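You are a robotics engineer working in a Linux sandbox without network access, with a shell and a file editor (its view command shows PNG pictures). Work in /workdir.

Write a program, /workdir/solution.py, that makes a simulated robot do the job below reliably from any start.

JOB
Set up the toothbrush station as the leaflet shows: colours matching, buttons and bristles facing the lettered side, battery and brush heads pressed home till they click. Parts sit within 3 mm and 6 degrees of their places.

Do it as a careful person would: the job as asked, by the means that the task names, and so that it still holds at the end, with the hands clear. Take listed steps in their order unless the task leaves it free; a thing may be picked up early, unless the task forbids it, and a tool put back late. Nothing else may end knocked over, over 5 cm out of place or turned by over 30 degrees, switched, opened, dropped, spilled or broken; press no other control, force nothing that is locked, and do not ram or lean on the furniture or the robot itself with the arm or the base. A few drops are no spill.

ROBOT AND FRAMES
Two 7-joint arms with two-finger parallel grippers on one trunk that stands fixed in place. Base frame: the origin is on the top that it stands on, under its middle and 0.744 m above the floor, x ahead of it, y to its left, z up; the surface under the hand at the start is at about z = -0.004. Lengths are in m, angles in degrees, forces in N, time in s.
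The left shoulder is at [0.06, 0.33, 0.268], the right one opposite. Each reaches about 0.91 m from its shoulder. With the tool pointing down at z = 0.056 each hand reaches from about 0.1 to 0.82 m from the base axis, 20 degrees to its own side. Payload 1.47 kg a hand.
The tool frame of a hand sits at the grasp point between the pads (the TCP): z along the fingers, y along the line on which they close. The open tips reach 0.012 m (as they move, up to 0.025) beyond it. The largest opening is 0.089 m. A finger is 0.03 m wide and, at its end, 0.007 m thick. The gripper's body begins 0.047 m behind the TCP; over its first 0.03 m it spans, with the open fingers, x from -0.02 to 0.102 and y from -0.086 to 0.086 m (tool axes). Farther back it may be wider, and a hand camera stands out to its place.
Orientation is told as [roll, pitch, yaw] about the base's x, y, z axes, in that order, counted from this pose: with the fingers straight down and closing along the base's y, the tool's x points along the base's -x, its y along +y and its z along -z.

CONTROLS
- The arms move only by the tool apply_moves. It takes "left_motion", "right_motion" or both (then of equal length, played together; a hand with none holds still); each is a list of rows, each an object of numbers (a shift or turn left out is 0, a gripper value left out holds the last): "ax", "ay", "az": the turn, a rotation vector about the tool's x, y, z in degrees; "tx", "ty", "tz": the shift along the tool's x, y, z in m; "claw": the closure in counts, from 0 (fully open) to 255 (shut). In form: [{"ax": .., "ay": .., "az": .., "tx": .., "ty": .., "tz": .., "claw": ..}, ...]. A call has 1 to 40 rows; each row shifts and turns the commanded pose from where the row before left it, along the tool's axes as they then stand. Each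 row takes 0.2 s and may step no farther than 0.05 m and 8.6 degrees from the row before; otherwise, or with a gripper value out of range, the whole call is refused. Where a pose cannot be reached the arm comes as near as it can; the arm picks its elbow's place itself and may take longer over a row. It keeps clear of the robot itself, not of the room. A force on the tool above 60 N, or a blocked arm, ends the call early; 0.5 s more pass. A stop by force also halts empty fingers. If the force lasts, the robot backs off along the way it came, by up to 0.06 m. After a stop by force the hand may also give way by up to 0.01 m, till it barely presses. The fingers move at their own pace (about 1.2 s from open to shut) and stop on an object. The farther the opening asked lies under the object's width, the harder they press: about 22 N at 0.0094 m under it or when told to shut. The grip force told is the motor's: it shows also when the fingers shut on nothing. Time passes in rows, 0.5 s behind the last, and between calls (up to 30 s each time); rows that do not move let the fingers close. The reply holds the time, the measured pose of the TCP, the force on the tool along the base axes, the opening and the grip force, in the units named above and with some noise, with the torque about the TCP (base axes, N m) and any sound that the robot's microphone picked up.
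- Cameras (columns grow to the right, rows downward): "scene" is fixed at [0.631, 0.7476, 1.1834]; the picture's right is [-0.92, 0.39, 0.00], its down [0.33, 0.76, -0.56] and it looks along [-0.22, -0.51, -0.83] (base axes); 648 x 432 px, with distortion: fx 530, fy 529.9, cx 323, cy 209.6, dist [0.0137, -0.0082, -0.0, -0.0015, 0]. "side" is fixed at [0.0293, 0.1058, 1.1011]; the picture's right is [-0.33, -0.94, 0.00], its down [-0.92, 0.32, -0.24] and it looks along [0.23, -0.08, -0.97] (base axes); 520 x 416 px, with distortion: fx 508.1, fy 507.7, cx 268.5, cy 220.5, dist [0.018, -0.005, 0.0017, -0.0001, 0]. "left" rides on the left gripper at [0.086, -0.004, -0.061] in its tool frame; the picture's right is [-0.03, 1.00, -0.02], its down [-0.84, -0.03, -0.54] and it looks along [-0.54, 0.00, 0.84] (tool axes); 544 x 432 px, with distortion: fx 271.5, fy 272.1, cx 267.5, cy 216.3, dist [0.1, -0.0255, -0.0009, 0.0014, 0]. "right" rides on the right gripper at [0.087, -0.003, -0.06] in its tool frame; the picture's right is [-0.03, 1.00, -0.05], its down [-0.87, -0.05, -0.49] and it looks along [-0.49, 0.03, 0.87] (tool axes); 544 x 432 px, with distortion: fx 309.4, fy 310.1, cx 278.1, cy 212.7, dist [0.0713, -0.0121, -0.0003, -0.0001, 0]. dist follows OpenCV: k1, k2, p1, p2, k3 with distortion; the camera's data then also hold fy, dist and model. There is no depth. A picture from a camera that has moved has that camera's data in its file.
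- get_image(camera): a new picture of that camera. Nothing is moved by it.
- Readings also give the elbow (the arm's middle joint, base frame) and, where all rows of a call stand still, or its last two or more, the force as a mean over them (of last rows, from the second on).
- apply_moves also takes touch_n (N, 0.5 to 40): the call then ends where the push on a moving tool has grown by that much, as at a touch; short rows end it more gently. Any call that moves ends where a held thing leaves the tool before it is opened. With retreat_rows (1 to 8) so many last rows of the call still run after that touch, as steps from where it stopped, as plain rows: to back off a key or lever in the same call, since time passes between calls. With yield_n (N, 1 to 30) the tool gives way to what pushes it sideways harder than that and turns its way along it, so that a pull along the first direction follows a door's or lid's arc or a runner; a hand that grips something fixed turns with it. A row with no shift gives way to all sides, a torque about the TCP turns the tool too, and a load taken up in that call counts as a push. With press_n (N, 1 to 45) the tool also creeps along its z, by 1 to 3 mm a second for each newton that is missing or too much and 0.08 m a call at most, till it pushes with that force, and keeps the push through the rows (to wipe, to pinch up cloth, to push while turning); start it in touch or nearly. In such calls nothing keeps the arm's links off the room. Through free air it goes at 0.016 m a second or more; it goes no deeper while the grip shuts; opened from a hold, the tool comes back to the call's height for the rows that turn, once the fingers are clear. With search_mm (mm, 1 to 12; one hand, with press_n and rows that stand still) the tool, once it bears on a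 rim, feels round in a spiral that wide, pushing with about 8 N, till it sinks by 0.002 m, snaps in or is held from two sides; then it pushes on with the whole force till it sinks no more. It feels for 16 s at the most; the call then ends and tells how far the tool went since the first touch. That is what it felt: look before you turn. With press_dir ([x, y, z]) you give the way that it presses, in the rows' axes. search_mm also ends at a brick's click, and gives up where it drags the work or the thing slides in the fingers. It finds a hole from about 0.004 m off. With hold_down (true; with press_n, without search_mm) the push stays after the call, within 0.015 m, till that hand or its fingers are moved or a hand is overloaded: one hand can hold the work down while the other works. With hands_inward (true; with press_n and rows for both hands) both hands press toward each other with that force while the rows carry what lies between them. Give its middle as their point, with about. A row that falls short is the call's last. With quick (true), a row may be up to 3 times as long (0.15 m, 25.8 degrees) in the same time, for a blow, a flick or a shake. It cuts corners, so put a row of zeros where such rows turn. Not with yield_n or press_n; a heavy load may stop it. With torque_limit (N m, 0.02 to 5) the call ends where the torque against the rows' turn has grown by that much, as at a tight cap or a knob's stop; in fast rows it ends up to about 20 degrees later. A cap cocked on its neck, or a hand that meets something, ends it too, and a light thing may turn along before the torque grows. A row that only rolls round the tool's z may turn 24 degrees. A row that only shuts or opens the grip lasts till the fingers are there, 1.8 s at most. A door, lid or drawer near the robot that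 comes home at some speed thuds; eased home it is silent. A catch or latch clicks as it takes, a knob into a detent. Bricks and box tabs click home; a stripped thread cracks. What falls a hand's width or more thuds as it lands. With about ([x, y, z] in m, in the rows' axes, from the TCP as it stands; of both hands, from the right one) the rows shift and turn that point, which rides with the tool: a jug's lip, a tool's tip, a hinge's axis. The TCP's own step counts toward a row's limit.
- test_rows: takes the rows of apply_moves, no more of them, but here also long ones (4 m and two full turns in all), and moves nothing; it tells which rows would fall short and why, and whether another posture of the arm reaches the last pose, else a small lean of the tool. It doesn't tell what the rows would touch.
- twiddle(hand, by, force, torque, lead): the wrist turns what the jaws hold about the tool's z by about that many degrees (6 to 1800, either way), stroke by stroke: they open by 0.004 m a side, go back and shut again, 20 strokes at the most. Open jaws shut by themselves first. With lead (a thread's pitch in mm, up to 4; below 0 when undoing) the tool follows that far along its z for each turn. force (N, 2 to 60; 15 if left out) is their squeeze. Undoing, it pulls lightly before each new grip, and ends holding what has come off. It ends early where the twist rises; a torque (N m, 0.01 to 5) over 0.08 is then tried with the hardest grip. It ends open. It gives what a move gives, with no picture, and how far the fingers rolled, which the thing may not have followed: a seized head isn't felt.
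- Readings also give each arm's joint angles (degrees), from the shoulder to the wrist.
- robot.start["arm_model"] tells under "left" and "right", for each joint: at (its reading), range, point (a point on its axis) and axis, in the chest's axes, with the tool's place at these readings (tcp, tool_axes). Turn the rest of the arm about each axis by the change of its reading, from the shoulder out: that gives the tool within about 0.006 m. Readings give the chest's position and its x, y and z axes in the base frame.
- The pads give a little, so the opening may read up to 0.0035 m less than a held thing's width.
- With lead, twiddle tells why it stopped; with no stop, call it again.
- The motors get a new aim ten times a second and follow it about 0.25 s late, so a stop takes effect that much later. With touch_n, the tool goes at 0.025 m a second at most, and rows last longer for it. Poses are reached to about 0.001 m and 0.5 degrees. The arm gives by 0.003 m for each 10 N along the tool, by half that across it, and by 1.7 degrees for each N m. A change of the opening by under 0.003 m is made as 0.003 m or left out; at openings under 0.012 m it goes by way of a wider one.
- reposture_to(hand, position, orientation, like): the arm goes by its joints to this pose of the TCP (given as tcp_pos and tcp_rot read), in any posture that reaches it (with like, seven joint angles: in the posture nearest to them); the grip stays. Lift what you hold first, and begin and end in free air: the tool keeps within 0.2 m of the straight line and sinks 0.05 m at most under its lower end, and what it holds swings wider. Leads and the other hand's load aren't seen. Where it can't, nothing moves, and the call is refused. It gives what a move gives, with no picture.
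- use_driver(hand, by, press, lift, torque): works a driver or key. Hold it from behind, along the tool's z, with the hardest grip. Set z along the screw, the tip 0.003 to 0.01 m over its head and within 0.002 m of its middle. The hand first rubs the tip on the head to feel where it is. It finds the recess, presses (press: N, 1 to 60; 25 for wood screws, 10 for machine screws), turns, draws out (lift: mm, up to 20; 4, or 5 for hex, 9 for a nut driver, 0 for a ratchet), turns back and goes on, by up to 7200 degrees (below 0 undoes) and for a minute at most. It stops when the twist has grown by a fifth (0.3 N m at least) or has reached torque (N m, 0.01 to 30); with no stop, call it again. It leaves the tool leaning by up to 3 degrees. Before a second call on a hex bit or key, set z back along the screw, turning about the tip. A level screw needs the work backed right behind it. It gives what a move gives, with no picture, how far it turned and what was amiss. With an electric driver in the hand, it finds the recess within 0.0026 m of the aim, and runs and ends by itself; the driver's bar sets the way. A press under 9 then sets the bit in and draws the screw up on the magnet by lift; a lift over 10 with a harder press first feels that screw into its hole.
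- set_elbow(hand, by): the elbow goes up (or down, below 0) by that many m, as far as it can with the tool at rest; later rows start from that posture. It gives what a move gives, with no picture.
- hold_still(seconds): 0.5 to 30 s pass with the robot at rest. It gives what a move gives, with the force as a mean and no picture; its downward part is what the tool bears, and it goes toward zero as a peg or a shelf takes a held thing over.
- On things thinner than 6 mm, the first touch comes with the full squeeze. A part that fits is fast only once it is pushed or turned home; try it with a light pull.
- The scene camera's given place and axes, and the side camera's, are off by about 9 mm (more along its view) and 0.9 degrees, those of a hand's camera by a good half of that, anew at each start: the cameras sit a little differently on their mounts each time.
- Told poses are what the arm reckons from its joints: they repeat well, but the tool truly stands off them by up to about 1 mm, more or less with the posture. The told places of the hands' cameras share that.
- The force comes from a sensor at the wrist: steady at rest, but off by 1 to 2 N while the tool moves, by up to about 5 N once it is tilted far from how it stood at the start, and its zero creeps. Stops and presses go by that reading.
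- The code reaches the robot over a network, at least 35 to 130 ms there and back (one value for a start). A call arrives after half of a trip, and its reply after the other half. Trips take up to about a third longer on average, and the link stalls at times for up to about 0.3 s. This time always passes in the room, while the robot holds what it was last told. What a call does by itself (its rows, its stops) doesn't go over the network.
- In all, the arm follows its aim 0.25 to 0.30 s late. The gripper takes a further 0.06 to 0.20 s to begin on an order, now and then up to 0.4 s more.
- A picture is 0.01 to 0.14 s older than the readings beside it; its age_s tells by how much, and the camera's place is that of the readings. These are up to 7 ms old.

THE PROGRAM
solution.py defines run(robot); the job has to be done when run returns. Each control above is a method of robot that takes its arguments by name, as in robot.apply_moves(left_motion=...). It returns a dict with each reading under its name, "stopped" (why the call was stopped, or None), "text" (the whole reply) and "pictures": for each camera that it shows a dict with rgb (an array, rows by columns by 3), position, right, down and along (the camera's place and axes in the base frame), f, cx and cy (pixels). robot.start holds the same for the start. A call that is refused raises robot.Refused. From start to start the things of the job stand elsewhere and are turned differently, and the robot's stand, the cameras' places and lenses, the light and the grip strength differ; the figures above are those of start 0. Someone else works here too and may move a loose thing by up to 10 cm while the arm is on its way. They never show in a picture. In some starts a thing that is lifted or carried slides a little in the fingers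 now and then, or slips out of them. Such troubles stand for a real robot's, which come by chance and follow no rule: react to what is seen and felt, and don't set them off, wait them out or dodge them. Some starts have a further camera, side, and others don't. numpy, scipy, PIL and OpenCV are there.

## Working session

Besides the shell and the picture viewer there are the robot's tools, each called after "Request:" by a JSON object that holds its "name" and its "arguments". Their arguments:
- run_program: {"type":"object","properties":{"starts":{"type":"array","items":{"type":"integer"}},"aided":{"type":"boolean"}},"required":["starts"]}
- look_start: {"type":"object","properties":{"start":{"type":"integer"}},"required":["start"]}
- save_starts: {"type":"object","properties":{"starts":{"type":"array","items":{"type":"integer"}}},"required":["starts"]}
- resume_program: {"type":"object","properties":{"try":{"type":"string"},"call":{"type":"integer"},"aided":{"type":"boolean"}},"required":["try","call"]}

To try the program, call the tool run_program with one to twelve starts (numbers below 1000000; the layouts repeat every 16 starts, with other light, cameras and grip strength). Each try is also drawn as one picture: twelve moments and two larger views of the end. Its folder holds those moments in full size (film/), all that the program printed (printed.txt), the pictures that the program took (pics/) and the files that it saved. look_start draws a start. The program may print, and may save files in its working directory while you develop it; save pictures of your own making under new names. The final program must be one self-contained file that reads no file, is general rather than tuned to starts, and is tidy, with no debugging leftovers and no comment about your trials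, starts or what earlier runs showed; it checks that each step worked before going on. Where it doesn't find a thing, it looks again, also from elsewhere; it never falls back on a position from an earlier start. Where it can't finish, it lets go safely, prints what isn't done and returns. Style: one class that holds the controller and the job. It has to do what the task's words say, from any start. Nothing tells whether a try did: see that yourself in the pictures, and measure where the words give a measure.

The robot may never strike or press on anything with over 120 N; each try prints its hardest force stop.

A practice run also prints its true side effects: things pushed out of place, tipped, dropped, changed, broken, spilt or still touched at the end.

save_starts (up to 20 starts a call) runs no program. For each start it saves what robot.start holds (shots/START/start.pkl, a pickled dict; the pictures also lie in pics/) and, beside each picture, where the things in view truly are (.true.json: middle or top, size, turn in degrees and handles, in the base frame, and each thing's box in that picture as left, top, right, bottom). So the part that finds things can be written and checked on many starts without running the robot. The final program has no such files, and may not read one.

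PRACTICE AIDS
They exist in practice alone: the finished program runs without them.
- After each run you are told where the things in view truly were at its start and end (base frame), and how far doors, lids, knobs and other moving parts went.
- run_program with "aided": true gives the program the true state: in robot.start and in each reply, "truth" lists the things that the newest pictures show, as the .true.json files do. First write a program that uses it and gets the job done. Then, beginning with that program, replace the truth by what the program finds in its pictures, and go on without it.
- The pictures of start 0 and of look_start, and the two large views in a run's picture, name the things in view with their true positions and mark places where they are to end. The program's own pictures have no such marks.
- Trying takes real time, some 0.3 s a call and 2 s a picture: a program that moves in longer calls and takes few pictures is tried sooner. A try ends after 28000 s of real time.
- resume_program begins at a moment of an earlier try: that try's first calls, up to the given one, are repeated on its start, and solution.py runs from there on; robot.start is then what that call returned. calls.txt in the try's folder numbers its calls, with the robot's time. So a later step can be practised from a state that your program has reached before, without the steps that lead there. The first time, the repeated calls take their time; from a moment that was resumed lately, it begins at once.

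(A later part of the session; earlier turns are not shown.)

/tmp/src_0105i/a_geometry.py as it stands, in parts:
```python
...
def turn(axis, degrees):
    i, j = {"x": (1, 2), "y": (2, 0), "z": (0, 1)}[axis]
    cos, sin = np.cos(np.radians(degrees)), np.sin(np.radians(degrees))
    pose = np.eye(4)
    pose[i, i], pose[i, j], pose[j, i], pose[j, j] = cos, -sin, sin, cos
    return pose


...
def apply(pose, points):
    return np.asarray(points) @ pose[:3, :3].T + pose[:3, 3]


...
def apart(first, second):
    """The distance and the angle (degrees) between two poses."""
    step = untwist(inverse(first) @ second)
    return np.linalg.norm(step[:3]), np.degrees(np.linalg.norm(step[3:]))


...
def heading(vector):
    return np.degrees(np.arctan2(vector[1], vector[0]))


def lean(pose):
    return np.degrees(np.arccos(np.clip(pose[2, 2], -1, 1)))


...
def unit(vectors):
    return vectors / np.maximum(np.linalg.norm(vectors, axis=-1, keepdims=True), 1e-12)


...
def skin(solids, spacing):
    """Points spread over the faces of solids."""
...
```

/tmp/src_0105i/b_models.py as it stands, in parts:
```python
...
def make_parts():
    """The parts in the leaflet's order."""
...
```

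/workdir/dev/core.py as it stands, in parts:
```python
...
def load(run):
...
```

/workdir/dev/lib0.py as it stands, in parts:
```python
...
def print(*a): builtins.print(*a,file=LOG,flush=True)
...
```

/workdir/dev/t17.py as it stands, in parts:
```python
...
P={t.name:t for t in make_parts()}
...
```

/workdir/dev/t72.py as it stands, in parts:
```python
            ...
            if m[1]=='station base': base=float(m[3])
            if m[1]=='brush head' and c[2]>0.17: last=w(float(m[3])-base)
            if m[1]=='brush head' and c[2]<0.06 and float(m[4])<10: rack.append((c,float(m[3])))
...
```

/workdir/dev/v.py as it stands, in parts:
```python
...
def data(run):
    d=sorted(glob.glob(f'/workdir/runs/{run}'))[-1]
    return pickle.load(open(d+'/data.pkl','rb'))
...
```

View /workdir/viz/sheet.png

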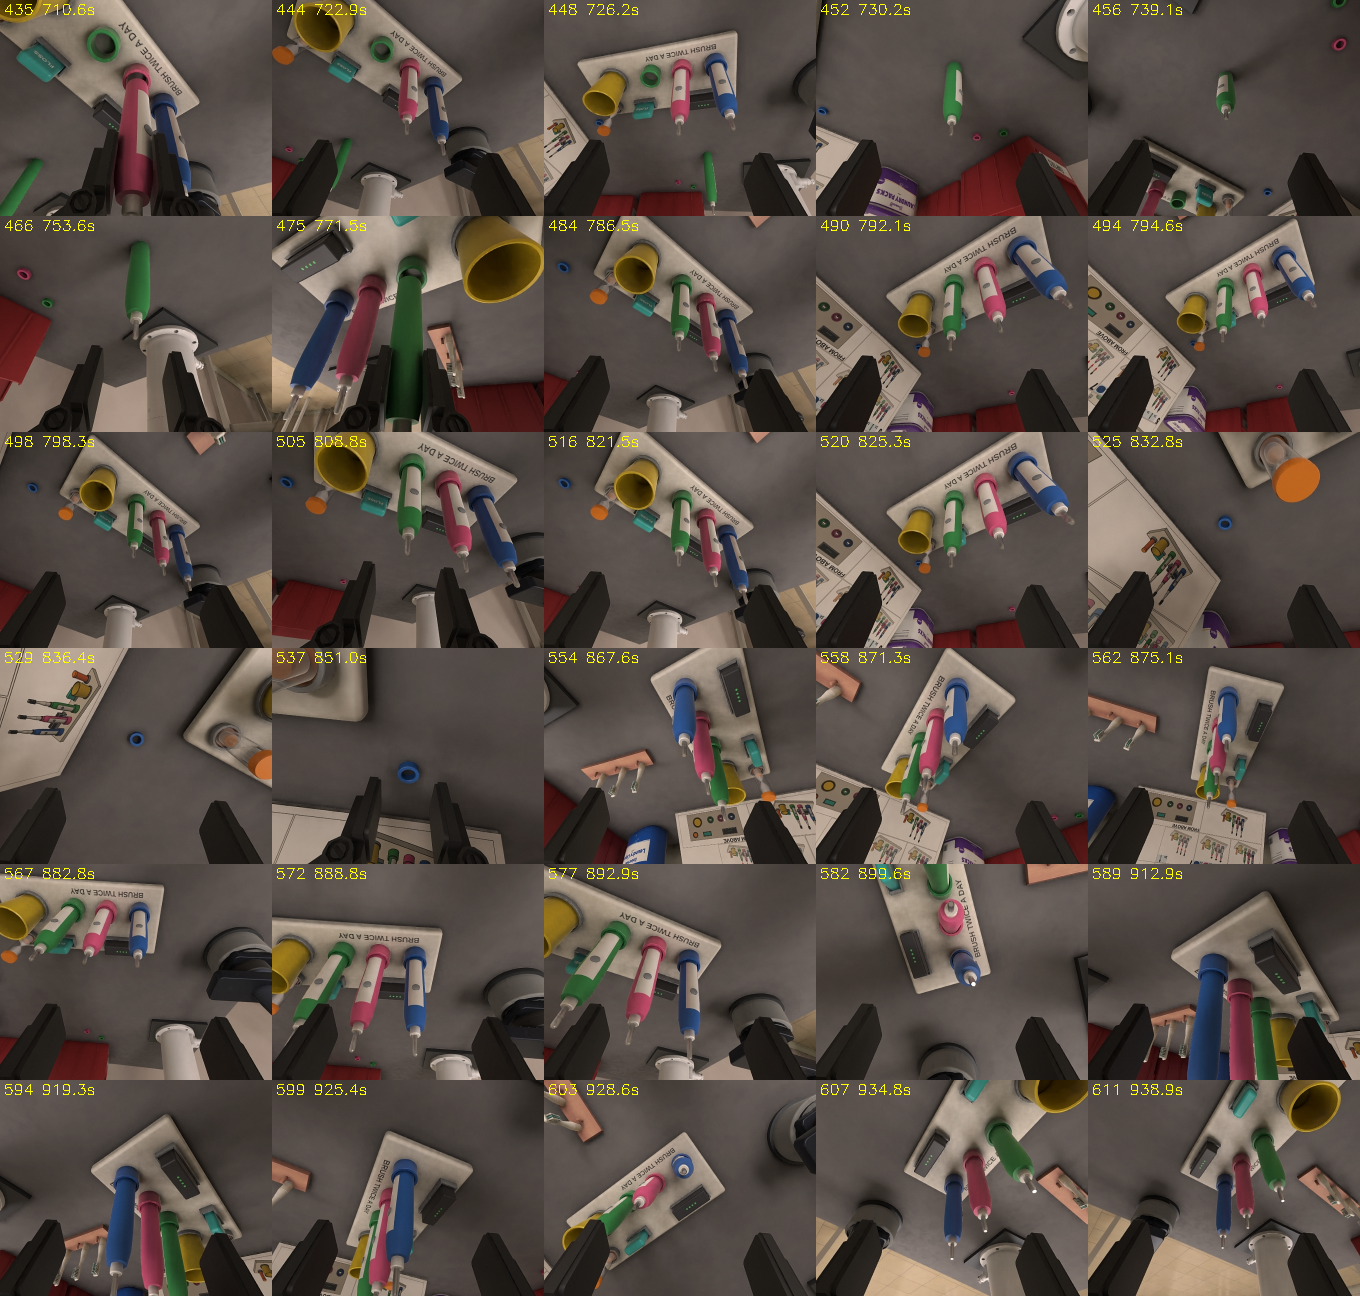

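```bash
cd /workdir && cat src/f_control.py
```

```text
# ---------------------------------------------------------------- the robot at work

PATIENCE = 28  # steps in a row that may bring no part home


class StationSetup:
    """The controller and the job. A step that goes wrong raises RuntimeError and is tried anew."""

    def __init__(self, robot):
        self.robot, self.reading = robot, robot.start
        self.hands = {}
        for name in SIDES:
            self.hand = self.hands[name] = Record(name=name, arm=make_arm(robot.start, name),
                                                  correction=np.eye(4), failures=[])
            self.hand.aim = self.tool()
            self.hand.mount = inverse(self.tool()) @ camera_pose(robot.start["pictures"][name])
        self.base = Record(name="base", solids=BASE, skin=skin(BASE, 5 * MM), carrier="base",
                           pose=None, done=True, cramped=False, bumps=[])
        self.parts = make_parts()
        self.things = {thing.name: thing for thing in (self.base, *self.parts)}
        self.scale, self.level = 0.96, 0.0
        self.variation = 0.0  # shifts the places from which it looks, when it has to look again
        self.heights = np.zeros(GROUND.shape[:2])
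        self.trunk = skin(TRUNK, 0.01)
        self.depth = 0.63  # how far ahead the hands may go
        self.guard = {}  # makes the hands feel their way after they have met something
        self.load = self.dropped = self.trouble = None
        self.ready = self.clicked = self.upset = self.finished = False

    # ------------------------------------------------------------ moving and sensing

    def read(self, name):
        return np.array(self.reading[f"{self.hand.name}_{name}"], float)

    def tool(self):
        pose = shift(*self.read("tcp_pos"))
        pose[:3, :3] = Rotation.from_euler("xyz", self.read("tcp_rot"), degrees=True).as_matrix()
        return pose @ turn("y", 180)

    def opening(self):
        return float(self.read("gripper_width").clip(0, WIDEST))

    def play(self, rows, **options):
        self.reading = self.robot.apply_moves(**{f"{self.hand.name}_motion": rows}, **options)
        self.clicked |= any(sound in str(self.reading.get("heard")) for sound in ("snap", "click"))

    def arrived(self, goal):
        """Tells whether the last move got to its goal, and keeps track of the commanded pose."""
        there = not self.reading["stopped"] and np.all(np.less(apart(goal, self.tool()), (0.003, 2)))
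        bearing = not self.reading["stopped"] and np.linalg.norm(self.read("wrist_force")) > 7
        share = 0.0 if bearing else 0.4 if there else 1.0
        self.hand.aim = goal @ twist(share * untwist(inverse(goal) @ self.tool()))
        if self.load:
            self.check_grip()
        return not self.reading["stopped"] and apart(goal, self.tool())[0] < 0.008

    def check_grip(self):
        """Notices by the opening if the load has slid far or is gone."""
        load, width = self.load, self.opening()
        if width < 0.5 * load.width:
            load.thing.pose = shift(*(self.tool() @ load.pose)[:2, 3], self.level)
            self.dropped, self.load, load.thing.fell = load.thing, None, True
            raise RuntimeError(f"the {load.thing.name} slipped out of the fingers")
        if width < load.width - 0.002:
            load.width = width
            raise RuntimeError(f"the {load.thing.name} slid in the fingers")

    def follow(self, poses, **options):
        """Moves through poses; tells whether it got to the last one."""
        rows = rows_through([self.hand.aim, *stepped([self.hand.aim, *poses], 0.048, 8.4)])
        for first in range(0, len(rows), 40):
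            self.play(rows[first:first + 40], **options)
            if self.reading["stopped"]:
                break
        return self.arrived(poses[-1])

    def go(self, *poses, **options):
        if not self.follow(poses, **options):
            raise RuntimeError("the hand was stopped on its way")

    def reposture(self, goal):
        """Goes by the joints to a pose, with the elbow on top; tells whether there was a way."""
        angles = Rotation.from_matrix((goal @ turn("y", 180))[:3, :3]).as_euler("xyz", degrees=True)
        like = postures(self.hand.arm, goal[None])[0][0].clip(*self.hand.arm.range.T)
        try:
            self.reading = self.robot.reposture_to(hand=self.hand.name, position=goal[:3, 3].tolist(),
                                                   orientation=angles.tolist(), like=like.tolist())
        except self.robot.Refused:
            return False
        if not self.arrived(goal):
            raise RuntimeError("the arm was stopped on its way")
        return True

    def trial(self, poses):
        """What the robot says to a way through poses, without moving."""
        poses = poses[::-1][::len(poses) // 40 + 1][::-1]
        rows = rows_through([self.hand.aim, *poses])
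        return self.robot.test_rows(**{f"{self.hand.name}_motion": rows})["text"]

    def grip(self, opening):
        opening = min(opening, WIDEST)
        if opening == 0 or abs(opening - self.opening()) > 0.002:
            self.play([{"claw": int(round(255 * (1 - opening / WIDEST)))}])

    def look(self):
        name = self.hand.name
        view = make_view(self.robot.get_image(camera=name)["pictures"][name], name)
        view.pose, view.tool, view.clear = view.told @ self.hand.correction, self.tool(), view.frame.copy()
        fingers, body = hand_solids(self.opening())
        calibrated = self.hand.correction[:3, 3].any()
        for solid in fingers + body[:1]:
            blank(view, view.clear, apply(view.tool, skin([solid], 1)), 3 if calibrated else 20)
        keep_view(self, view)
        return view

    # ------------------------------------------------------------ finding ways

    def cloud(self, thing):
        return apply(thing.pose, thing.skin * self.scale)

    def middle(self, thing):
        return apply(thing.pose, thing.skin.mean(0) * self.scale)

    def others(self, *skipped):
        """The things whose places are known, without the load and the skipped ones."""
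        skipped = [thing.name for thing in skipped] + ([self.load.thing.name] if self.load else [])
        return [t for t in self.things.values() if t.pose is not None and t.name not in skipped]

    def room(self, *skipped):
        """What the working hand has to keep clear of; to a cramped part it may feel its way."""
        heights = self.heights
        if any(thing.cramped for thing in skipped):
            heights = np.minimum(heights, 0.11 + gaps(heights < 0.1))
        heights, ground = heights[::3, ::3], GROUND[::3, ::3]
        clouds = [self.trunk, WALL + (self.depth, 0, 0), *map(self.cloud, self.others(*skipped))]
        clouds += [bump for thing in skipped for bump in thing.bumps]
        for z in np.arange(0, heights.max(), 0.015):
            clouds.append(np.c_[ground[heights > z], heights[heights > z] - z + self.level])
        for hand in self.hands.values():
            if hand is not self.hand:
                clouds.append(apply(self.parking(hand), skin(sum(hand_solids(WIDEST), []), 0.02)))
                clouds.append(skin([lathe(UNSEEN, PARKED_ARM, (55, 275 * hand.arm.side))], 0.015))
        return Record(tree=cKDTree(np.vstack(clouds)), level=self.level)

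    @staticmethod
    def parking(hand):
        return tool_pose((0.28, 0.52 * hand.arm.side, 0.38), -90 * hand.arm.side)

    def park(self):
        if apart(self.hand.aim, self.parking(self.hand))[0] > 0.01:
            self.travel(self.parking(self.hand))

    def use(self, name):
        """Parks the working hand if the other one is wanted."""
        if name != self.hand.name:
            self.park()
            self.hand = self.hands[name]

    def use_nearer(self, point):
        if abs(point[1]) > 0.08:
            self.use("left" if point[1] > 0 else "right")

    def ceiling(self, way, margin):
        """The height of the tool at which it and its load pass over all parts near a way."""
        points = skin(sum(hand_solids(self.opening()), []), 1)
        if self.load:
            points = np.vstack([points, apply(self.load.pose, self.load.thing.skin * self.scale)])
        hang = -min((points @ pose[2, :3]).min() for pose in way)
        track = cKDTree([pose[:2, 3] for pose in way])
        tops = [self.cloud(thing)[:, 2].max() for thing in self.others()
                if track.query(self.cloud(thing)[::9, :2])[0].min() < margin]
        return max(tops + [self.level + 0.02]) + 0.025 + hang

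    def route(self, goal, spin):
        """The poses between the way up from where the hand is and the way down to a goal."""
        start, arm, room = self.hand.aim, self.hand.arm, self.room()
        lowest = self.ceiling([start, *swing(arm, start, goal, spin)], 0.15)
        best, least = None, np.inf
        for extra, pull in itertools.product((0, 0.05, 0.1, 0.17, 0.25), (0, 0.06, 0.12)):
            if (cost := 3 * extra + 4 * pull) < least:
                first, last = (within_reach(arm, gate(pose, lowest + extra, pull)) for pose in (start, goal))
                across = [first, *swing(arm, first, last, spin)]
                legs = stepped([start, first], 0.02, 9) + stepped([goal, last], 0.02, 9)
                cost += (hand_cost(room, np.array(legs), self.opening()).max()
                         + hand_cost(room, np.array(across), self.opening(), 0.025).max()
                         + self.load_cost(room, across + legs))
                if cost < least:
                    best, least = across, cost
        note("travel", round(least, 1), best[0][2, 3].round(3), "spin", round(spin))
        return best

    def advance(self, poses, goal, **options):
        """Goes through poses on the way to a goal; where it meets something, it backs off."""
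        way = [self.hand.aim, *stepped([self.hand.aim, *poses], 0.048, 8.4)]
        self.follow(way[1:], **options)
        if self.reading["stopped"]:
            self.guard = {"touch_n": 12}
            self.upset |= self.ready and apart(self.hand.aim, self.base.pose)[0] < 0.3
            self.hand.failures.append((goal, 15))
            passed = np.argmin([np.dot(apart(pose, self.hand.aim), (1, 0.005)) for pose in way])
            self.follow([way[max(passed - 1, 0)]], touch_n=20)
            raise RuntimeError("the hand met something on its way")

    def travel(self, goal, beyond=()):
        """Goes up, across and warily down to a pose, in a posture that also reaches the poses beyond."""
        arm, joints, end = self.hand.arm, self.read("joint angles"), [goal, *beyond][-1]
        usual, wanted = postures(arm, np.array([self.hand.aim, goal]))[0]
        way = self.route(goal, arm.side * (wanted - joints) @ [-1, 0, -1, 0, 0, 0, 1])
        strayed, reaches = np.abs(usual - joints).max() > (55 if self.load else 30), True
        if strayed or "short" in self.trial([*way, goal, *beyond]):
            height = min(self.ceiling(way, 0.25), 0.3)
            first, middle, last = (within_reach(arm, raised(pose, 0.05 + max(0, height - pose[2, 3])))
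                                   for pose in (way[0], way[len(way) // 2], way[-1]))
            self.advance([way[0], first], end, **self.guard)
            there = self.reposture(last) or any(self.reposture(halt) and self.reposture(last)
                                                for halt in (middle, raised(self.parking(self.hand), 0.05)))
            way = way[-1:]
            reaches = there and "short" not in self.trial([*way, goal, *beyond])
        if reaches:
            self.advance(way, end, **self.guard)
            if apart(way[-1], goal)[0] > 0.0005:
                self.advance([goal], end, touch_n=6)
        if not reaches or apart(goal, self.tool())[0] > 0.008:
            self.hand.failures.append((end, 30))
            raise RuntimeError("the arm does not reach its goal")

    def load_cost(self, room, poses):
        if not self.load:
            return 0.0
        points = apply(self.load.pose, self.load.thing.skin[::5] * self.scale)
        return shortfall(min(room_left(room, apply(pose, points), 0.003).min() for pose in poses), 0.01)

    def ranked(self, options):
        """The options that may work, the best first; poses that have failed count against them."""
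        poses = np.array([option.poses for option in options])
        costs = np.array([option.cost for option in options])
        for failed, penalty in self.hand.failures if options else ():
            change = np.abs(poses - failed)
            alike = (change[..., :3, 3].max(2) < 0.02) & (change[..., :3, :3].max((2, 3)) < 0.12)
            costs += penalty * alike.any(1)
        return sorted((altered(option, total=cost + getattr(option, "later", 0))
                       for option, cost in zip(options, costs) if cost < 20), key=lambda option: option.total)

    def refuses(self, pose):
        return re.search(r"no clear posture|would meet[^;]*; short by 0\.0[0-4]", self.trial([pose]))

    def over(self, pose, rise):
        """The pose so far over another one, drawn back if the robot itself is in the way."""
        return gate(pose, pose[2, 3] + rise) if self.refuses(raised(pose, rise)) else raised(pose, rise)

    def first_reachable(self, options):
        """The best of some options whose poses the robot agrees to, with their opening; or None."""
        for _ in range(25):
            if not (options := self.ranked(options)):
                break
            if hasattr(options[0], "opening"):
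                self.grip(options[0].opening)
            if not (refused := list(filter(self.refuses, options[0].poses))):
                return options[0]
            self.hand.failures += [(pose, 30) for pose in refused]
        return None
```

View /workdir/runs/037_start105/film.png

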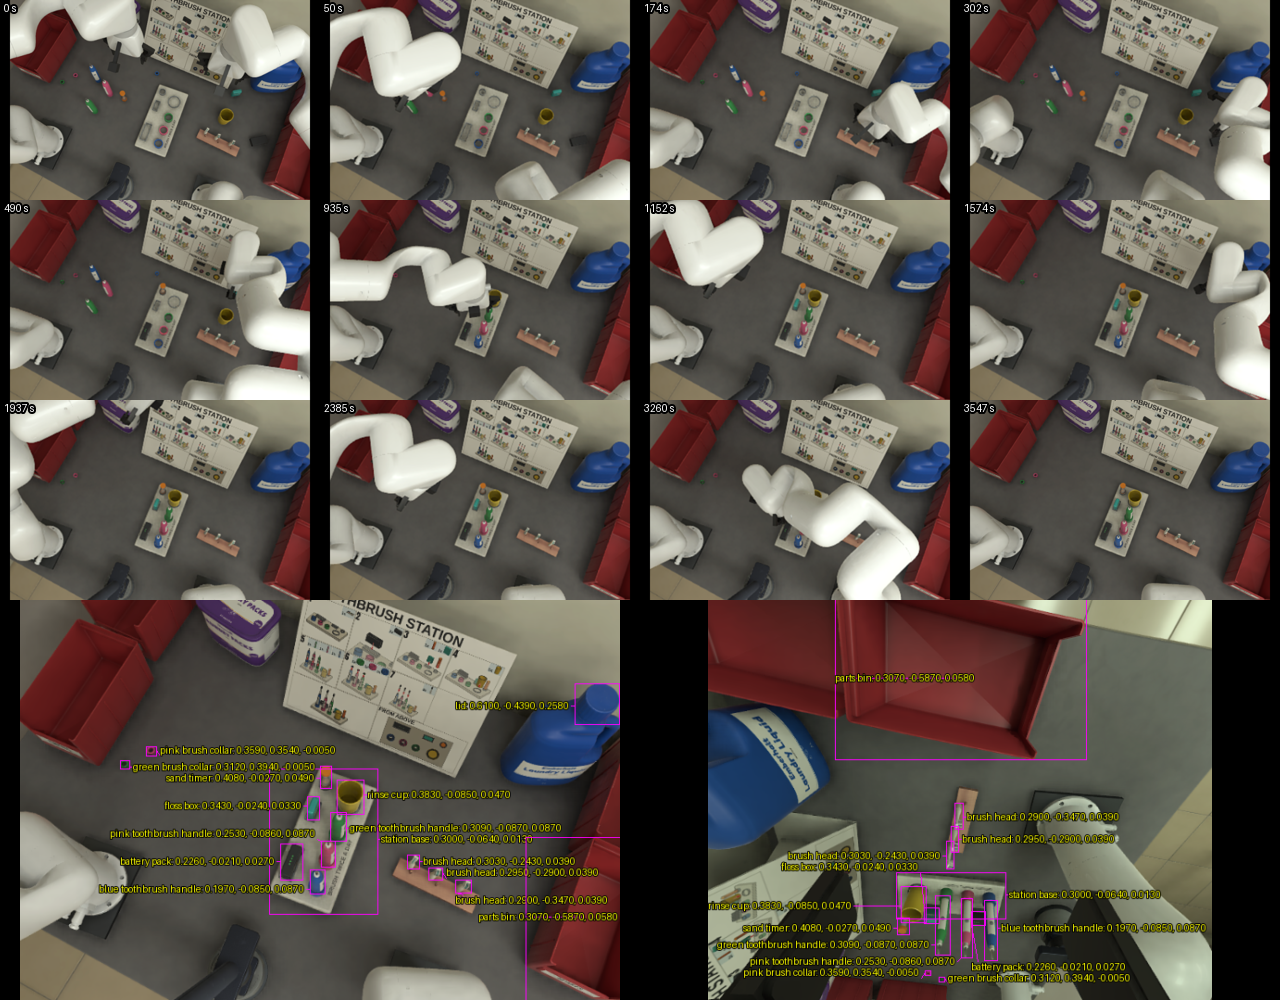

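```bash
cd /workdir && sed -n 537,554p runs/037_start105/calls.txt | tr '\n' ';'; echo; for f in runs/0{2[5-9],3[0-6]}_*/log.txt; do grep -q CHAOS $f || grep -B14 "held thing left" $f | awk -v f=$f '/gripped/{split($2,a,"]");t=a[1]} /held thing left/{split($2,a,"]"); print substr(f,6,12), "dt", a[1]-t, $0}' | sed -E 's/ q \[[^]]*\]//; s/ +/ /g; s/F \[[^]]*\]//; s/: the held thing left the tool//' | cut -c1-190; done | head -50
```

```text
537 851.0 s get_image;538 851.1 s test_rows;539 852.6 s apply_moves;540 854.4 s apply_moves;541 855.2 s apply_moves;542 856.7 s apply_moves;543 856.7 s test_rows;544 857.7 s apply_moves;545 858.0 s test_rows;546 861.0 s apply_moves;547 862.3 s apply_moves;548 862.4 s test_rows;549 863.4 s apply_moves;550 864.2 s test_rows;551 864.5 s test_rows;552 865.7 s apply_moves;553 867.5 s apply_moves;554 867.6 s get_image;
025_start56/ dt 5 [820 1367] . apply r 27 [0.3502, -0.1732, 0.3463] [0.0, -0.1, -67.9]  w 0.0 {'stopped': 'stopped in row 13 (right hand);=', 'heard': 'thud'}
025_start61/ dt 5 [256 470] . apply r 18 [0.4303, -0.0693, 0.2038] [-0.1, 32.4, -78.8]  w 0.0145 {'stopped': 'stopped in row 14 (right hand);=', 'head pan, tilt': [8.1, 62.1], 'heard': 'thud
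025_start61/ dt 3 [606 1126] . apply l 19 [0.3909, 0.3361, 0.306] [0.0, -0.2, 80.6]  w 0.0 {'stopped': 'stopped in row 7 (left hand);=', 'head pan, tilt': [8.1, 62.1], 'heard': 'thud, thud'}
025_start62/ dt 3 [167 319] . apply r 16 [0.4551, -0.3146, 0.1421] [0.2, -21.4, 104.0]  w 0.0284 {'stopped': 'stopped in row 5 (right hand);=', 'heard': 'thud'}
034_start83/ dt 3 [323 502] . apply r 8 [0.3501, 0.0221, 0.1645] [0.2, 0.1, -177.7]  w 0.0 {'stopped': 'stopped in row 7 (right hand);=', 'heard': 'thud'}
034_start86/ dt 2 [404 636] . apply l 12 [0.3094, 0.4206, 0.2879] [0.0, -0.1, 53.2]  w 0.0 {'stopped': 'stopped in row 5 (left hand);=', 'heard': 'thud'}
034_start86/ dt 2 [449 691] . apply l 17 [0.2373, 0.44, 0.0648] [-0.1, -30.2, 160.8]  w 0.0 {'stopped': 'stopped in row 1 (left hand);='}
035_start90/ dt 3 [166 268] . apply l 26 [0.2327, 0.0179, 0.1028] [-0.2, -17.8, 139.6]  w 0.034 {'stopped': 'stopped in row 6 (left hand);=', 'head pan, tilt': [16.4, 60.6]}
035_start91/ dt 4 [1280 1710] . apply r 14 [0.3452, -0.1424, 0.3371] [0.3, 0.5, 119.7]  w 0.0 {'stopped': 'stopped in row 13 (right hand);=', 'heard': 'thud'}
035_start94/ dt 6 [309 457] . apply r 28 [0.4195, -0.3146, 0.1503] [-0.3, -0.1, 24.7]  w 0.0 {'stopped': 'stopped in row 8 (right hand);=', 'heard': 'thud'}
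035_start94/ dt 7 [655 925] . apply l 4 {'touch_n': 6} [0.1703, -0.1438, 0.2648] [-0.2, -14.8, -163.5]  w 0.0 {'stopped': 'stopped in row 2 (left hand);=', 'heard': 'thud'}
035_start94/ dt 4 [997 1460] . apply l 12 [0.3361, -0.0103, 0.2519] [0.1, -15.2, 132.6]  w 0.0 {'stopped': 'stopped in row 10 (left hand);=', 'heard': 'thud, thud'}
035_start95/ dt 3 [858 1251] . apply r 8 [0.29, 0.1053, 0.2158] [-0.4, 0.1, -147.9]  w 0.0 {'stopped': 'stopped in row 8 (right hand);=', 'heard': 'thud'}
036_start103 dt 6 [739 1079] . apply r 39 [0.3411, -0.2103, 0.3387] [0.2, 0.1, 139.0]  w 0.0 {'stopped': 'stopped in row 23 (right hand);=', 'heard': 'thud'}
036_start99/ dt 7 [160 310] . apply r 23 [0.3379, -0.0167, 0.1462] [0.1, 54.1, 17.0]  w 0.0521 {'stopped': 'stopped in row 23 (right hand);=', 'heard': 'thud'}
036_start99/ dt 2 [222 402] . apply l 14 [0.3175, -0.0176, 0.0826] [0.0, -0.3, -81.6]  w 0.0 {'stopped': 'stopped in row 1 (left hand);='}
```

```bash
cd /workdir && cat dev/job.py | head -50; ls dev; nproc; python - <<'E'
import pickle
D=pickle.load(open('/workdir/runs/036_start99/data.pkl','rb'))
print(D['views'][60]['truth'][:2])
E
```

```text
from t17 import *
import core
core.note=lambda *a:print(*a);core.show=lambda p:None if p is None else f"{p[:3, 3].round(4)} yaw {heading(p[:3, 0]):.1f} lean {lean(p):.1f}"
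core.keep_fit=core.keep_map=core.keep_view=lambda *a:None
class Fake:
    Refused=KeyError
    def __init__(s,n): s.start=pickle.load(open(f'/workdir/shots/{n%16}/start.pkl','rb'))
    def test_rows(s,**k): return dict(text='ok')
def job(run,k=0):
    D=data(run);m=D['maps'][k];J=StationSetup(Fake(int(run.split('start')[1])))
    J.heights=m['heights'].astype(float);J.level=m['level'];J.scale=m['scale']
    for n,p in m['poses'].items(): J.things[n].pose=p
    for n,c in m['corrections'].items(): J.hands[n].correction=c
    for n in m.get('done',[]): J.things[n].done=True
    return J,D
import zlib
def state(run,call):
    D=data(run);J=StationSetup(Fake(int(run.split('start')[1])))
    s=pickle.loads(zlib.decompress(D['states'][call]));vars(J).update(s['job']);J.heights=s['heights'].astype(float);J.hands=s['hands'];J.hand=J.hands[s['hand']]
    J.dropped=s['dropped'] and J.things[s['dropped']];J.load=s['load'] and Record(**dict(s['load'],thing=J.things[s['load']['thing']]));J.reading=s['reading']
    for k,t in s['things'].items(): vars(J.things[k]).update(t)
    return J,D
build.py
cal.pkl
cor0.pkl
core.py
decked.pkl
ed.py
hooks.py
job.py
l.sh
leaf.py
lib0.py
mosaic.py
pv.py
reach.py
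reach2.py
resume.py
s.sh
sheet.py
show.py
t1.py
t10.py
t11.py
t12.py
t13.py
t14.py
t15.py
t16.py
t17.py
t18.py
t19.py
t2.py
t20.py
t3.py
t30.py
t31.py
t32.py
t33.py
t34.py
t35.py
t36.py
t37.py
t38.py
t39.py
t4.py
t40.py
t41.py
t42.py
t43.py
t44.py
t45.py
t46.py
t47.py
t48.py
t49.py
t5.py
t50.py
t51.py
t52.py
t53.py
t54.py
t55.py
t56.py
t57.py
t58.py
t59.py
t6.py
t60.py
t61.py
t62.py
t7.py
t70.py
t71.py
t72.py
t73.py
t74.py
t75.py
t76.py
t77.py
t78.py
t79.py
t8.py
t9.py
tr.sh
truth.py
v.py
2
[{'name': 'station base', 'centre': [0.332, 0.118, 0.018], 'size': [0.286, 0.134, 0.044], 'yaw': -171.0, 'tilt': 0, 'foot_top_z': [-0.004, 0.04]}, {'name': 'blue toothbrush handle', 'centre': [0.22, 0.324, 0.074], 'size': [0.026, 0.026, 0.155], 'yaw': -36.0, 'tilt': 0, 'foot_top_z': [-0.004, 0.151]}]
```

```bash
cd /workdir && cat > dev/t80.py <<'E'
"""collect watch_load events"""
from job import *
ev=[]
for d in sorted(glob.glob('/workdir/runs/0[23]*_start*/data.pkl')):
    run=d.split('/')[-2]
    if int(run[:3])<25: continue
    try: D=pickle.load(open(d,'rb'))
    except Exception: continue
    F=D['fits'];k=0
    while k<len(F)-2:
        a,b,c=F[k:k+3]
        if len(a['views'])==1 and a['views']==b['views']==c['views'] and a['name']==b['name']==c['name'] and np.allclose(a['before'],b['before']) and np.allclose(a['before'],c['before']):
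            e=D['views'][a['views'][0]]
            if e['truth']: ev.append(dict(run=run,k=k,fits=[a,b,c],view=e))
            k+=3
        else: k+=1
pickle.dump(ev,open('/tmp/ev.pkl','wb'));print(len(ev))
E
python dev/t80.py; cat > dev/t81.py <<'E'
from job import *
ev=pickle.load(open('/tmp/ev.pkl','rb'));P={t.name:t for t in make_parts()}
KEY={'battery':'battery','timer':'timer','floss':'floss','cup':'cup','handle':'toothbrush handle','collar':'collar','head':'brush head'}
for e in ev:
    a=e['fits'][0];t=P[a['name']];kind=a['name'].split()[-1];mid=(t.skin.min(0)+t.skin.max(0))/2*a['scale']
    c=apply(a['before'],mid);tr=[x for x in e['view']['truth'] if KEY[kind] in x['name']]
    if not tr: continue
    x=min(tr,key=lambda x:np.linalg.norm(x['centre']-c));yaw=heading(e['view']['tool'][:3,1])-90;R=turn('z',yaw)[:3,:3]
    d=(x['centre']-c)@R*1000
    if np.linalg.norm(d)>40: continue
    fit=a
    for o in e['fits'][1:]:
        if o['quality']>fit['quality']+.13 and apart(a['before'],o['pose'])[0]>.0025: fit=o
    left=(x['centre']-apply(fit['pose'],mid))@R*1000
    if fit is not a or np.abs(d).max()>2.3:
        print(e['run'],e['k'],kind,'true',d.round(0),'tilt',x['tilt'],'lean',round(lean(a['before'])),'q',[round(float(f['quality']),2) for f in e['fits']],'took',[f is fit for f in e['fits']].index(True),'left',left.round(0),'lean',round(lean(fit['pose'])),'pitch',round(180-lean(e['view']['tool'])))
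E
python dev/t81.py
```

```text
558
025_start56 59 timer true [-3. -0.  1.] tilt 0 lean 0 q [0.17, 0.34, 0.18] took 1 left [-1. -0. -0.] lean 4 pitch 36
025_start56 217 head true [ 2. -0. -1.] tilt 5 lean 0 q [0.26, 0.57, 0.44] took 1 left [2. 0. 0.] lean 4 pitch 60
025_start59 49 timer true [-2.  1.  1.] tilt 0 lean 0 q [0.39, 0.6, 0.38] took 1 left [-1.  0.  0.] lean 2 pitch 36
025_start60 23 battery true [ 0. -1.  0.] tilt 0 lean 0 q [0.73, 0.95, 0.72] took 1 left [-0. -1. -7.] lean 4 pitch 54
025_start60 58 floss true [-0.  0. -4.] tilt 0 lean 0 q [0.42, 0.55, 0.4] took 0 left [-0.  0. -4.] lean 0 pitch 0
025_start60 176 head true [-0. -0. -3.] tilt 0 lean 0 q [0.71, 0.74, 0.71] took 0 left [ 1. -1. -3.] lean 0 pitch 0
025_start60 180 head true [ 2. -1. -2.] tilt 0 lean 0 q [0.7, 0.73, 0.7] took 0 left [ 1. -1. -2.] lean 0 pitch 0
025_start61 4 battery true [-1.  0. -2.] tilt 90 lean 90 q [0.47, 0.82, 0.48] took 1 left [-1. -0.  2.] lean 90 pitch 0
025_start61 100 handle true [ 5. -0. -1.] tilt 91 lean 90 q [0.3, 0.31, 0.29] took 0 left [ 5.  0. -1.] lean 90 pitch 30
025_start62 35 battery true [0. 0. 2.] tilt 0 lean 0 q [0.68, 0.99, 0.68] took 1 left [ 0.  0. -3.] lean 6 pitch 60
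025_start62 61 floss true [ 0. -0.  1.] tilt 0 lean 0 q [0.49, 0.68, 0.53] took 1 left [ 1. -0.  4.] lean 2 pitch 42
025_start62 65 floss true [1. 1. 3.] tilt 1 lean 0 q [0.58, 0.75, 0.59] took 0 left [1. 1. 3.] lean 0 pitch 41
034_start82 22 battery true [ 3.  0. -0.] tilt 90 lean 90 q [0.47, 0.82, 0.47] took 0 left [ 4. -0. -0.] lean 90 pitch 30
034_start82 64 floss true [-4.  0.  1.] tilt 0 lean 180 q [0.51, 0.52, 0.55] took 0 left [-4. -0.  1.] lean 180 pitch 15
034_start83 71 floss true [ 1.  1. -3.] tilt 91 lean 90 q [0.42, 0.81, 0.42] took 1 left [1. 1. 0.] lean 90 pitch 0
034_start83 108 handle true [  5.  -1. -30.] tilt 2 lean 0 q [0.46, 0.49, 0.49] took 0 left [  4.   0. -30.] lean 0 pitch 15
034_start85 80 handle true [ 1. -1. -2.] tilt 0 lean 0 q [0.21, 0.23, 0.21] took 0 left [-0. -0. -2.] lean 0 pitch 15
034_start86 81 handle true [ 3.  0. -3.] tilt 90 lean 90 q [0.23, 0.34, 0.23] took 0 left [ 1.  0. -3.] lean 90 pitch 30
034_start86 106 handle true [ 0.  0. -1.] tilt 1 lean 0 q [0.32, 0.51, 0.36] took 1 left [-2. -1. -3.] lean 4 pitch 15
034_start86 110 handle true [-2. -1. -4.] tilt 4 lean 0 q [0.48, 0.47, 0.48] took 0 left [-1. -1. -4.] lean 0 pitch 19
034_start86 114 handle true [-2. -1. -3.] tilt 4 lean 0 q [0.47, 0.41, 0.47] took 0 left [-2. -1. -3.] lean 0 pitch 19
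034_start86 118 handle true [-2. -2. -3.] tilt 4 lean 0 q [0.47, 0.44, 0.47] took 0 left [-3. -1. -3.] lean 0 pitch 19
034_start87 20 battery true [ 0.  0. -2.] tilt 0 lean 0 q [0.32, 0.79, 0.53] took 2 left [ 5.  2. -2.] lean 0 pitch 37
035_start88 41 battery true [-3.  1. -0.] tilt 2 lean 0 q [0.1, 0.48, 0.53] took 1 left [ -3.   1. -10.] lean 4 pitch 60
035_start88 49 battery true [ 1. -0. -2.] tilt 0 lean 0 q [0.5, 0.55, 0.5] took 0 left [-0. -1. -2.] lean 0 pitch 0
035_start88 61 timer true [-2. -1. -1.] tilt 0 lean 0 q [0.06, 0.25, 0.09] took 1 left [-0. -1.  0.] lean 3 pitch 36
035_start88 213 head true [ 1. -0. -3.] tilt 0 lean 0 q [0.5, 0.54, 0.53] took 0 left [ 2. -1. -3.] lean 0 pitch 0
035_start90 105 collar true [ 3.  0. -1.] tilt 2 lean 0 q [0.43, 0.6, 0.54] took 0 left [ 5. -0. -1.] lean 0 pitch 30
035_start90 109 collar true [ 5. -0. -1.] tilt 2 lean 0 q [0.53, 0.59, 0.53] took 0 left [ 4. -1. -1.] lean 0 pitch 30
035_start90 157 head true [ 0.  0. -2.] tilt 0 lean 0 q [0.81, 0.86, 0.81] took 0 left [ 1. -0. -2.] lean 0 pitch 0
035_start90 161 head true [ 1. -0. -2.] tilt 1 lean 0 q [0.8, 0.85, 0.8] took 0 left [ 1. -1. -2.] lean 0 pitch 0
035_start91 20 battery true [-3.  1. -1.] tilt 0 lean 0 q [0.96, 0.95, 0.96] took 0 left [-1.  0. -1.] lean 0 pitch 60
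035_start91 26 battery true [16.  1. -0.] tilt 0 lean 0 q [0.37, 0.54, 0.5] took 1 left [16.  1.  8.] lean 3 pitch 0
035_start91 30 battery true [16.  1.  9.] tilt 3 lean 0 q [0.39, 0.39, 0.41] took 0 left [15.  0.  9.] lean 0 pitch 3
035_start91 83 battery true [11.  1.  6.] tilt 12 lean 0 q [0.29, 0.43, 0.47] took 1 left [11.  1. 14.] lean 1 pitch 0
035_start91 87 battery true [11. -0. 14.] tilt 13 lean 0 q [0.38, 0.47, 0.38] took 0 left [11. -1. 14.] lean 0 pitch 1
035_start91 140 battery true [-5.  0.  3.] tilt 9 lean 0 q [0.42, 0.58, 0.62] took 1 left [-3.  1.  3.] lean 8 pitch 0
035_start91 144 battery true [-5.  2.  2.] tilt 1 lean 0 q [0.56, 0.54, 0.71] took 2 left [-2.  1.  2.] lean 0 pitch 8
035_start91 168 floss true [ 1.  0. -0.] tilt 1 lean 0 q [0.25, 0.72, 0.18] took 1 left [-1.  0. -6.] lean 7 pitch 30
035_start91 172 floss true [-1.  0. -6.] tilt 7 lean 0 q [0.67, 0.68, 0.67] took 0 left [-2.  0. -6.] lean 0 pitch 37
035_start91 176 floss true [-1.  0. -5.] tilt 7 lean 0 q [0.66, 0.69, 0.66] took 0 left [-1.  0. -5.] lean 0 pitch 37
035_start91 180 floss true [-2. -1. -5.] tilt 8 lean 0 q [0.64, 0.67, 0.65] took 0 left [-2. -1. -5.] lean 0 pitch 37
035_start91 184 floss true [-1. -0. -6.] tilt 7 lean 0 q [0.35, 0.48, 0.34] took 0 left [-1. -0. -6.] lean 0 pitch 37
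035_start94 24 battery true [12.  0.  1.] tilt 0 lean 0 q [0.37, 0.57, 0.74] took 2 left [ 0. -1.  1.] lean 0 pitch 15
035_start94 49 floss true [ 1. -0. -7.] tilt 3 lean 0 q [0.54, 0.52, 0.55] took 0 left [ 1. -1. -7.] lean 0 pitch 42
035_start94 53 floss true [ 0. -1. -8.] tilt 3 lean 0 q [0.46, 0.46, 0.46] took 0 left [ 0. -1. -8.] lean 0 pitch 42
035_start94 57 floss true [ 1. -1. -7.] tilt 3 lean 0 q [0.48, 0.48, 0.48] took 0 left [ 1. -1. -7.] lean 0 pitch 42
035_start94 61 floss true [ 1. -1. -7.] tilt 3 lean 0 q [0.43, 0.43, 0.43] took 0 left [ 1. -1. -7.] lean 0 pitch 42
035_start94 65 floss true [ 1. -1. -7.] tilt 3 lean 0 q [0.42, 0.38, 0.41] took 0 left [ 1. -1. -7.] lean 0 pitch 42
035_start94 113 handle true [ 0. -0. -5.] tilt 88 lean 90 q [0.52, 0.61, 0.52] took 0 left [-0. -1. -5.] lean 90 pitch 30
035_start95 32 battery true [-0.  0. -3.] tilt 1 lean 0 q [0.52, 0.7, 0.52] took 1 left [ 1.  0. -1.] lean 3 pitch 0
035_start95 75 cup true [-1. -0.  6.] tilt 2 lean 0 q [0.46, 0.86, 0.47] took 1 left [-2.  0.  1.] lean 2 pitch 15
036_start100 32 timer true [-1. -0. -3.] tilt 0 lean 0 q [0.22, 0.42, 0.33] took 1 left [-1. -1. -1.] lean 1 pitch 0
036_start101 23 battery true [ 0. -1. -2.] tilt 2 lean 0 q [0.25, 0.62, 0.46] took 1 left [-0.  0. -0.] lean 7 pitch 37
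036_start101 50 floss true [-2.  0. -2.] tilt 2 lean 0 q [0.46, 0.62, 0.57] took 0 left [-1.  1. -2.] lean 0 pitch 30
036_start102 56 floss true [ 0. -1. -1.] tilt 0 lean 0 q [0.1, 0.84, 0.25] took 1 left [-2. -1. -7.] lean 8 pitch 30
036_start102 60 floss true [-3.  0. -6.] tilt 9 lean 0 q [0.79, 0.77, 0.79] took 0 left [-3.  1. -6.] lean 0 pitch 38
036_start102 64 floss true [-4. -0. -6.] tilt 9 lean 0 q [0.76, 0.65, 0.76] took 0 left [-3. -0. -6.] lean 0 pitch 39
036_start102 68 floss true [-2. -0. -6.] tilt 9 lean 0 q [0.75, 0.77, 0.75] took 0 left [-3. -0. -6.] lean 0 pitch 39
036_start102 72 floss true [-3.  0. -5.] tilt 9 lean 0 q [0.17, 0.46, 0.16] took 1 left [-2.  1. -7.] lean 6 pitch 39
036_start103 40 floss true [ 0.  0. -6.] tilt 3 lean 0 q [0.42, 0.61, 0.52] took 1 left [ 0. -0. -1.] lean 1 pitch 15
036_start97 25 battery true [ 2.  0. -4.] tilt 1 lean 0 q [0.52, 0.74, 0.53] took 1 left [ 1. -0. -1.] lean 3 pitch 15
036_start99 209 head true [ 0. -0. -2.] tilt 0 lean 0 q [0.65, 0.71, 0.65] took 0 left [ 1. -0. -2.] lean 0 pitch 0
```

```bash
cd /workdir && cat > dev/t82.py <<'E'
from job import *
ev=pickle.load(open('/tmp/ev.pkl','rb'));P={t.name:t for t in make_parts()}
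KEY={'battery':'battery','timer':'timer','floss':'floss','cup':'cup','handle':'toothbrush handle','collar':'collar','head':'brush head'}
for e in ev:
    a=e['fits'][0];t=P[a['name']];kind=a['name'].split()[-1];mid=(t.skin.min(0)+t.skin.max(0))/2*a['scale']
    c=apply(a['before'],mid);tr=[x for x in e['view']['truth'] if KEY[kind] in x['name']]
    if not tr: continue
    x=min(tr,key=lambda x:np.linalg.norm(x['centre']-c));yaw=heading(e['view']['tool'][:3,1])-90;R=turn('z',yaw)[:3,:3]
    d=(x['centre']-c)@R*1000
    if np.linalg.norm(d)>40: continue
    cl=apply(a['before'],t.skin*a['scale']);foot=t.skin[cl[:,2]<cl[:,2].min()+.002].mean(0)*a['scale'];f0=apply(a['before'],foot);ray=unit(f0-e['view']['pose'][:3,3])
    for i,o in enumerate(e['fits'][1:]):
        if o['quality']>a['quality']+.13 and apart(a['before'],o['pose'])[0]>.0025:
            left=(x['centre']-apply(o['pose'],mid))@R*1000;l0=(x['centre']-apply(a['pose'],mid))@R*1000;m=(apply(o['pose'],foot)-f0)*1000
            print(e['run'][:3],e['run'][9:],e['k'],kind,i+1,'gain',round(float(o['quality']-a['quality']),2),'q',round(float(o['quality']),2),'err',np.linalg.norm(l0).round(1),'->',np.linalg.norm(left).round(1),'tilt',x['tilt'],round(lean(o['pose'])),'up',m[2].round(1),'across',np.linalg.norm(np.cross(m,ray)).round(1),'along',(m@ray).round(1),'GOOD' if np.linalg.norm(left)<np.linalg.norm(l0)-1 else 'BAD' if np.linalg.norm(left)>np.linalg.norm(l0)+1 else '')
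E
python dev/t82.py
```

```text
025 56 59 timer 1 gain 0.17 q 0.34 err 1.0 -> 1.0 tilt 0 4 up 0.8 across 1.7 along -4.6 
025 56 217 head 1 gain 0.31 q 0.57 err 1.6 -> 2.5 tilt 5 4 up -0.8 across 2.5 along 1.2 
025 56 217 head 2 gain 0.18 q 0.44 err 1.6 -> 0.7 tilt 5 0 up -0.0 across 2.5 along -0.4 
025 59 49 timer 1 gain 0.21 q 0.6 err 1.5 -> 0.8 tilt 0 2 up 0.7 across 0.7 along -2.6 
025 60 23 battery 1 gain 0.23 q 0.95 err 1.0 -> 7.5 tilt 0 4 up 7.9 across 1.7 along -7.8 BAD
025 61 4 battery 1 gain 0.35 q 0.82 err 1.9 -> 2.2 tilt 90 90 up -3.2 across 2.0 along 2.5 
025 62 35 battery 1 gain 0.31 q 0.99 err 2.0 -> 2.6 tilt 0 6 up 4.6 across 2.2 along -4.3 
025 62 61 floss 1 gain 0.19 q 0.68 err 1.1 -> 3.7 tilt 0 2 up -2.7 across 1.2 along 2.6 BAD
034 83 71 floss 1 gain 0.39 q 0.81 err 4.1 -> 0.9 tilt 91 90 up -3.5 across 2.5 along 2.5 GOOD
034 86 106 handle 1 gain 0.19 q 0.51 err 1.3 -> 4.0 tilt 1 4 up 3.0 across 8.0 along -1.0 BAD
034 87 20 battery 2 gain 0.21 q 0.53 err 1.8 -> 6.1 tilt 0 0 up -0.0 across 2.2 along -5.1 BAD
035 88 41 battery 1 gain 0.38 q 0.48 err 2.5 -> 10.2 tilt 2 4 up 9.3 across 0.9 along -9.3 BAD
035 88 41 battery 2 gain 0.43 q 0.53 err 2.5 -> 1.3 tilt 2 0 up -0.0 across 4.3 along 0.8 GOOD
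035 88 61 timer 1 gain 0.19 q 0.25 err 2.6 -> 1.0 tilt 0 3 up -1.3 across 2.9 along -2.4 GOOD
035 91 26 battery 1 gain 0.17 q 0.54 err 16.7 -> 18.2 tilt 0 3 up -8.0 across 6.0 along 5.5 BAD
035 91 26 battery 2 gain 0.13 q 0.5 err 16.7 -> 19.8 tilt 0 0 up 0.0 across 3.2 along -2.5 BAD
035 91 83 battery 1 gain 0.14 q 0.43 err 13.1 -> 18.0 tilt 12 1 up -7.7 across 5.0 along 5.8 BAD
035 91 83 battery 2 gain 0.17 q 0.47 err 13.1 -> 6.6 tilt 12 0 up -0.0 across 7.7 along 6.0 GOOD
035 91 140 battery 1 gain 0.17 q 0.58 err 3.8 -> 4.5 tilt 9 8 up 0.2 across 3.4 along -2.6 
035 91 140 battery 2 gain 0.2 q 0.62 err 3.8 -> 2.9 tilt 9 0 up 0.0 across 5.2 along -4.0 
035 91 144 battery 2 gain 0.14 q 0.71 err 4.1 -> 2.8 tilt 1 0 up 0.0 across 2.3 along -2.2 GOOD
035 91 168 floss 1 gain 0.47 q 0.72 err 0.9 -> 6.0 tilt 1 7 up 6.0 across 5.2 along -4.9 BAD
035 94 24 battery 1 gain 0.2 q 0.57 err 12.0 -> 13.9 tilt 0 4 up 5.7 across 3.1 along -5.2 BAD
035 94 24 battery 2 gain 0.37 q 0.74 err 12.0 -> 1.1 tilt 0 0 up -0.0 across 7.3 along 9.0 GOOD
035 95 32 battery 1 gain 0.18 q 0.7 err 3.2 -> 1.0 tilt 1 3 up -2.2 across 2.7 along 0.5 GOOD
035 95 75 cup 1 gain 0.4 q 0.86 err 6.7 -> 2.1 tilt 2 2 up 4.6 across 4.3 along -2.2 GOOD
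036 100 32 timer 1 gain 0.19 q 0.42 err 3.2 -> 1.7 tilt 0 1 up -2.3 across 0.3 along 2.8 GOOD
036 101 23 battery 1 gain 0.37 q 0.62 err 2.5 -> 0.5 tilt 2 7 up -1.3 across 1.1 along 2.7 GOOD
036 101 23 battery 2 gain 0.21 q 0.46 err 2.5 -> 7.4 tilt 2 0 up -0.0 across 1.5 along -6.6 BAD
036 102 56 floss 1 gain 0.74 q 0.84 err 1.9 -> 6.9 tilt 0 8 up 5.3 across 6.4 along -3.9 BAD
036 102 56 floss 2 gain 0.14 q 0.25 err 1.9 -> 5.7 tilt 0 0 up 0.0 across 5.4 along 1.3 BAD
036 102 72 floss 1 gain 0.28 q 0.46 err 5.8 -> 6.9 tilt 9 6 up 1.3 across 3.1 along -1.7 BAD
036 103 40 floss 1 gain 0.19 q 0.61 err 6.4 -> 0.9 tilt 3 1 up -5.6 across 4.8 along 3.2 GOOD
036 97 25 battery 1 gain 0.21 q 0.74 err 5.2 -> 1.4 tilt 1 3 up -3.1 across 0.4 along 3.6 GOOD
```

Request:
{"name": "save_starts", "arguments": {"starts": [110]}}

```text
shots/110: start.pkl, pics/000_scene.true.json, pics/000_right.true.json, pics/000_left.true.json, pics/000_side.true.json
```

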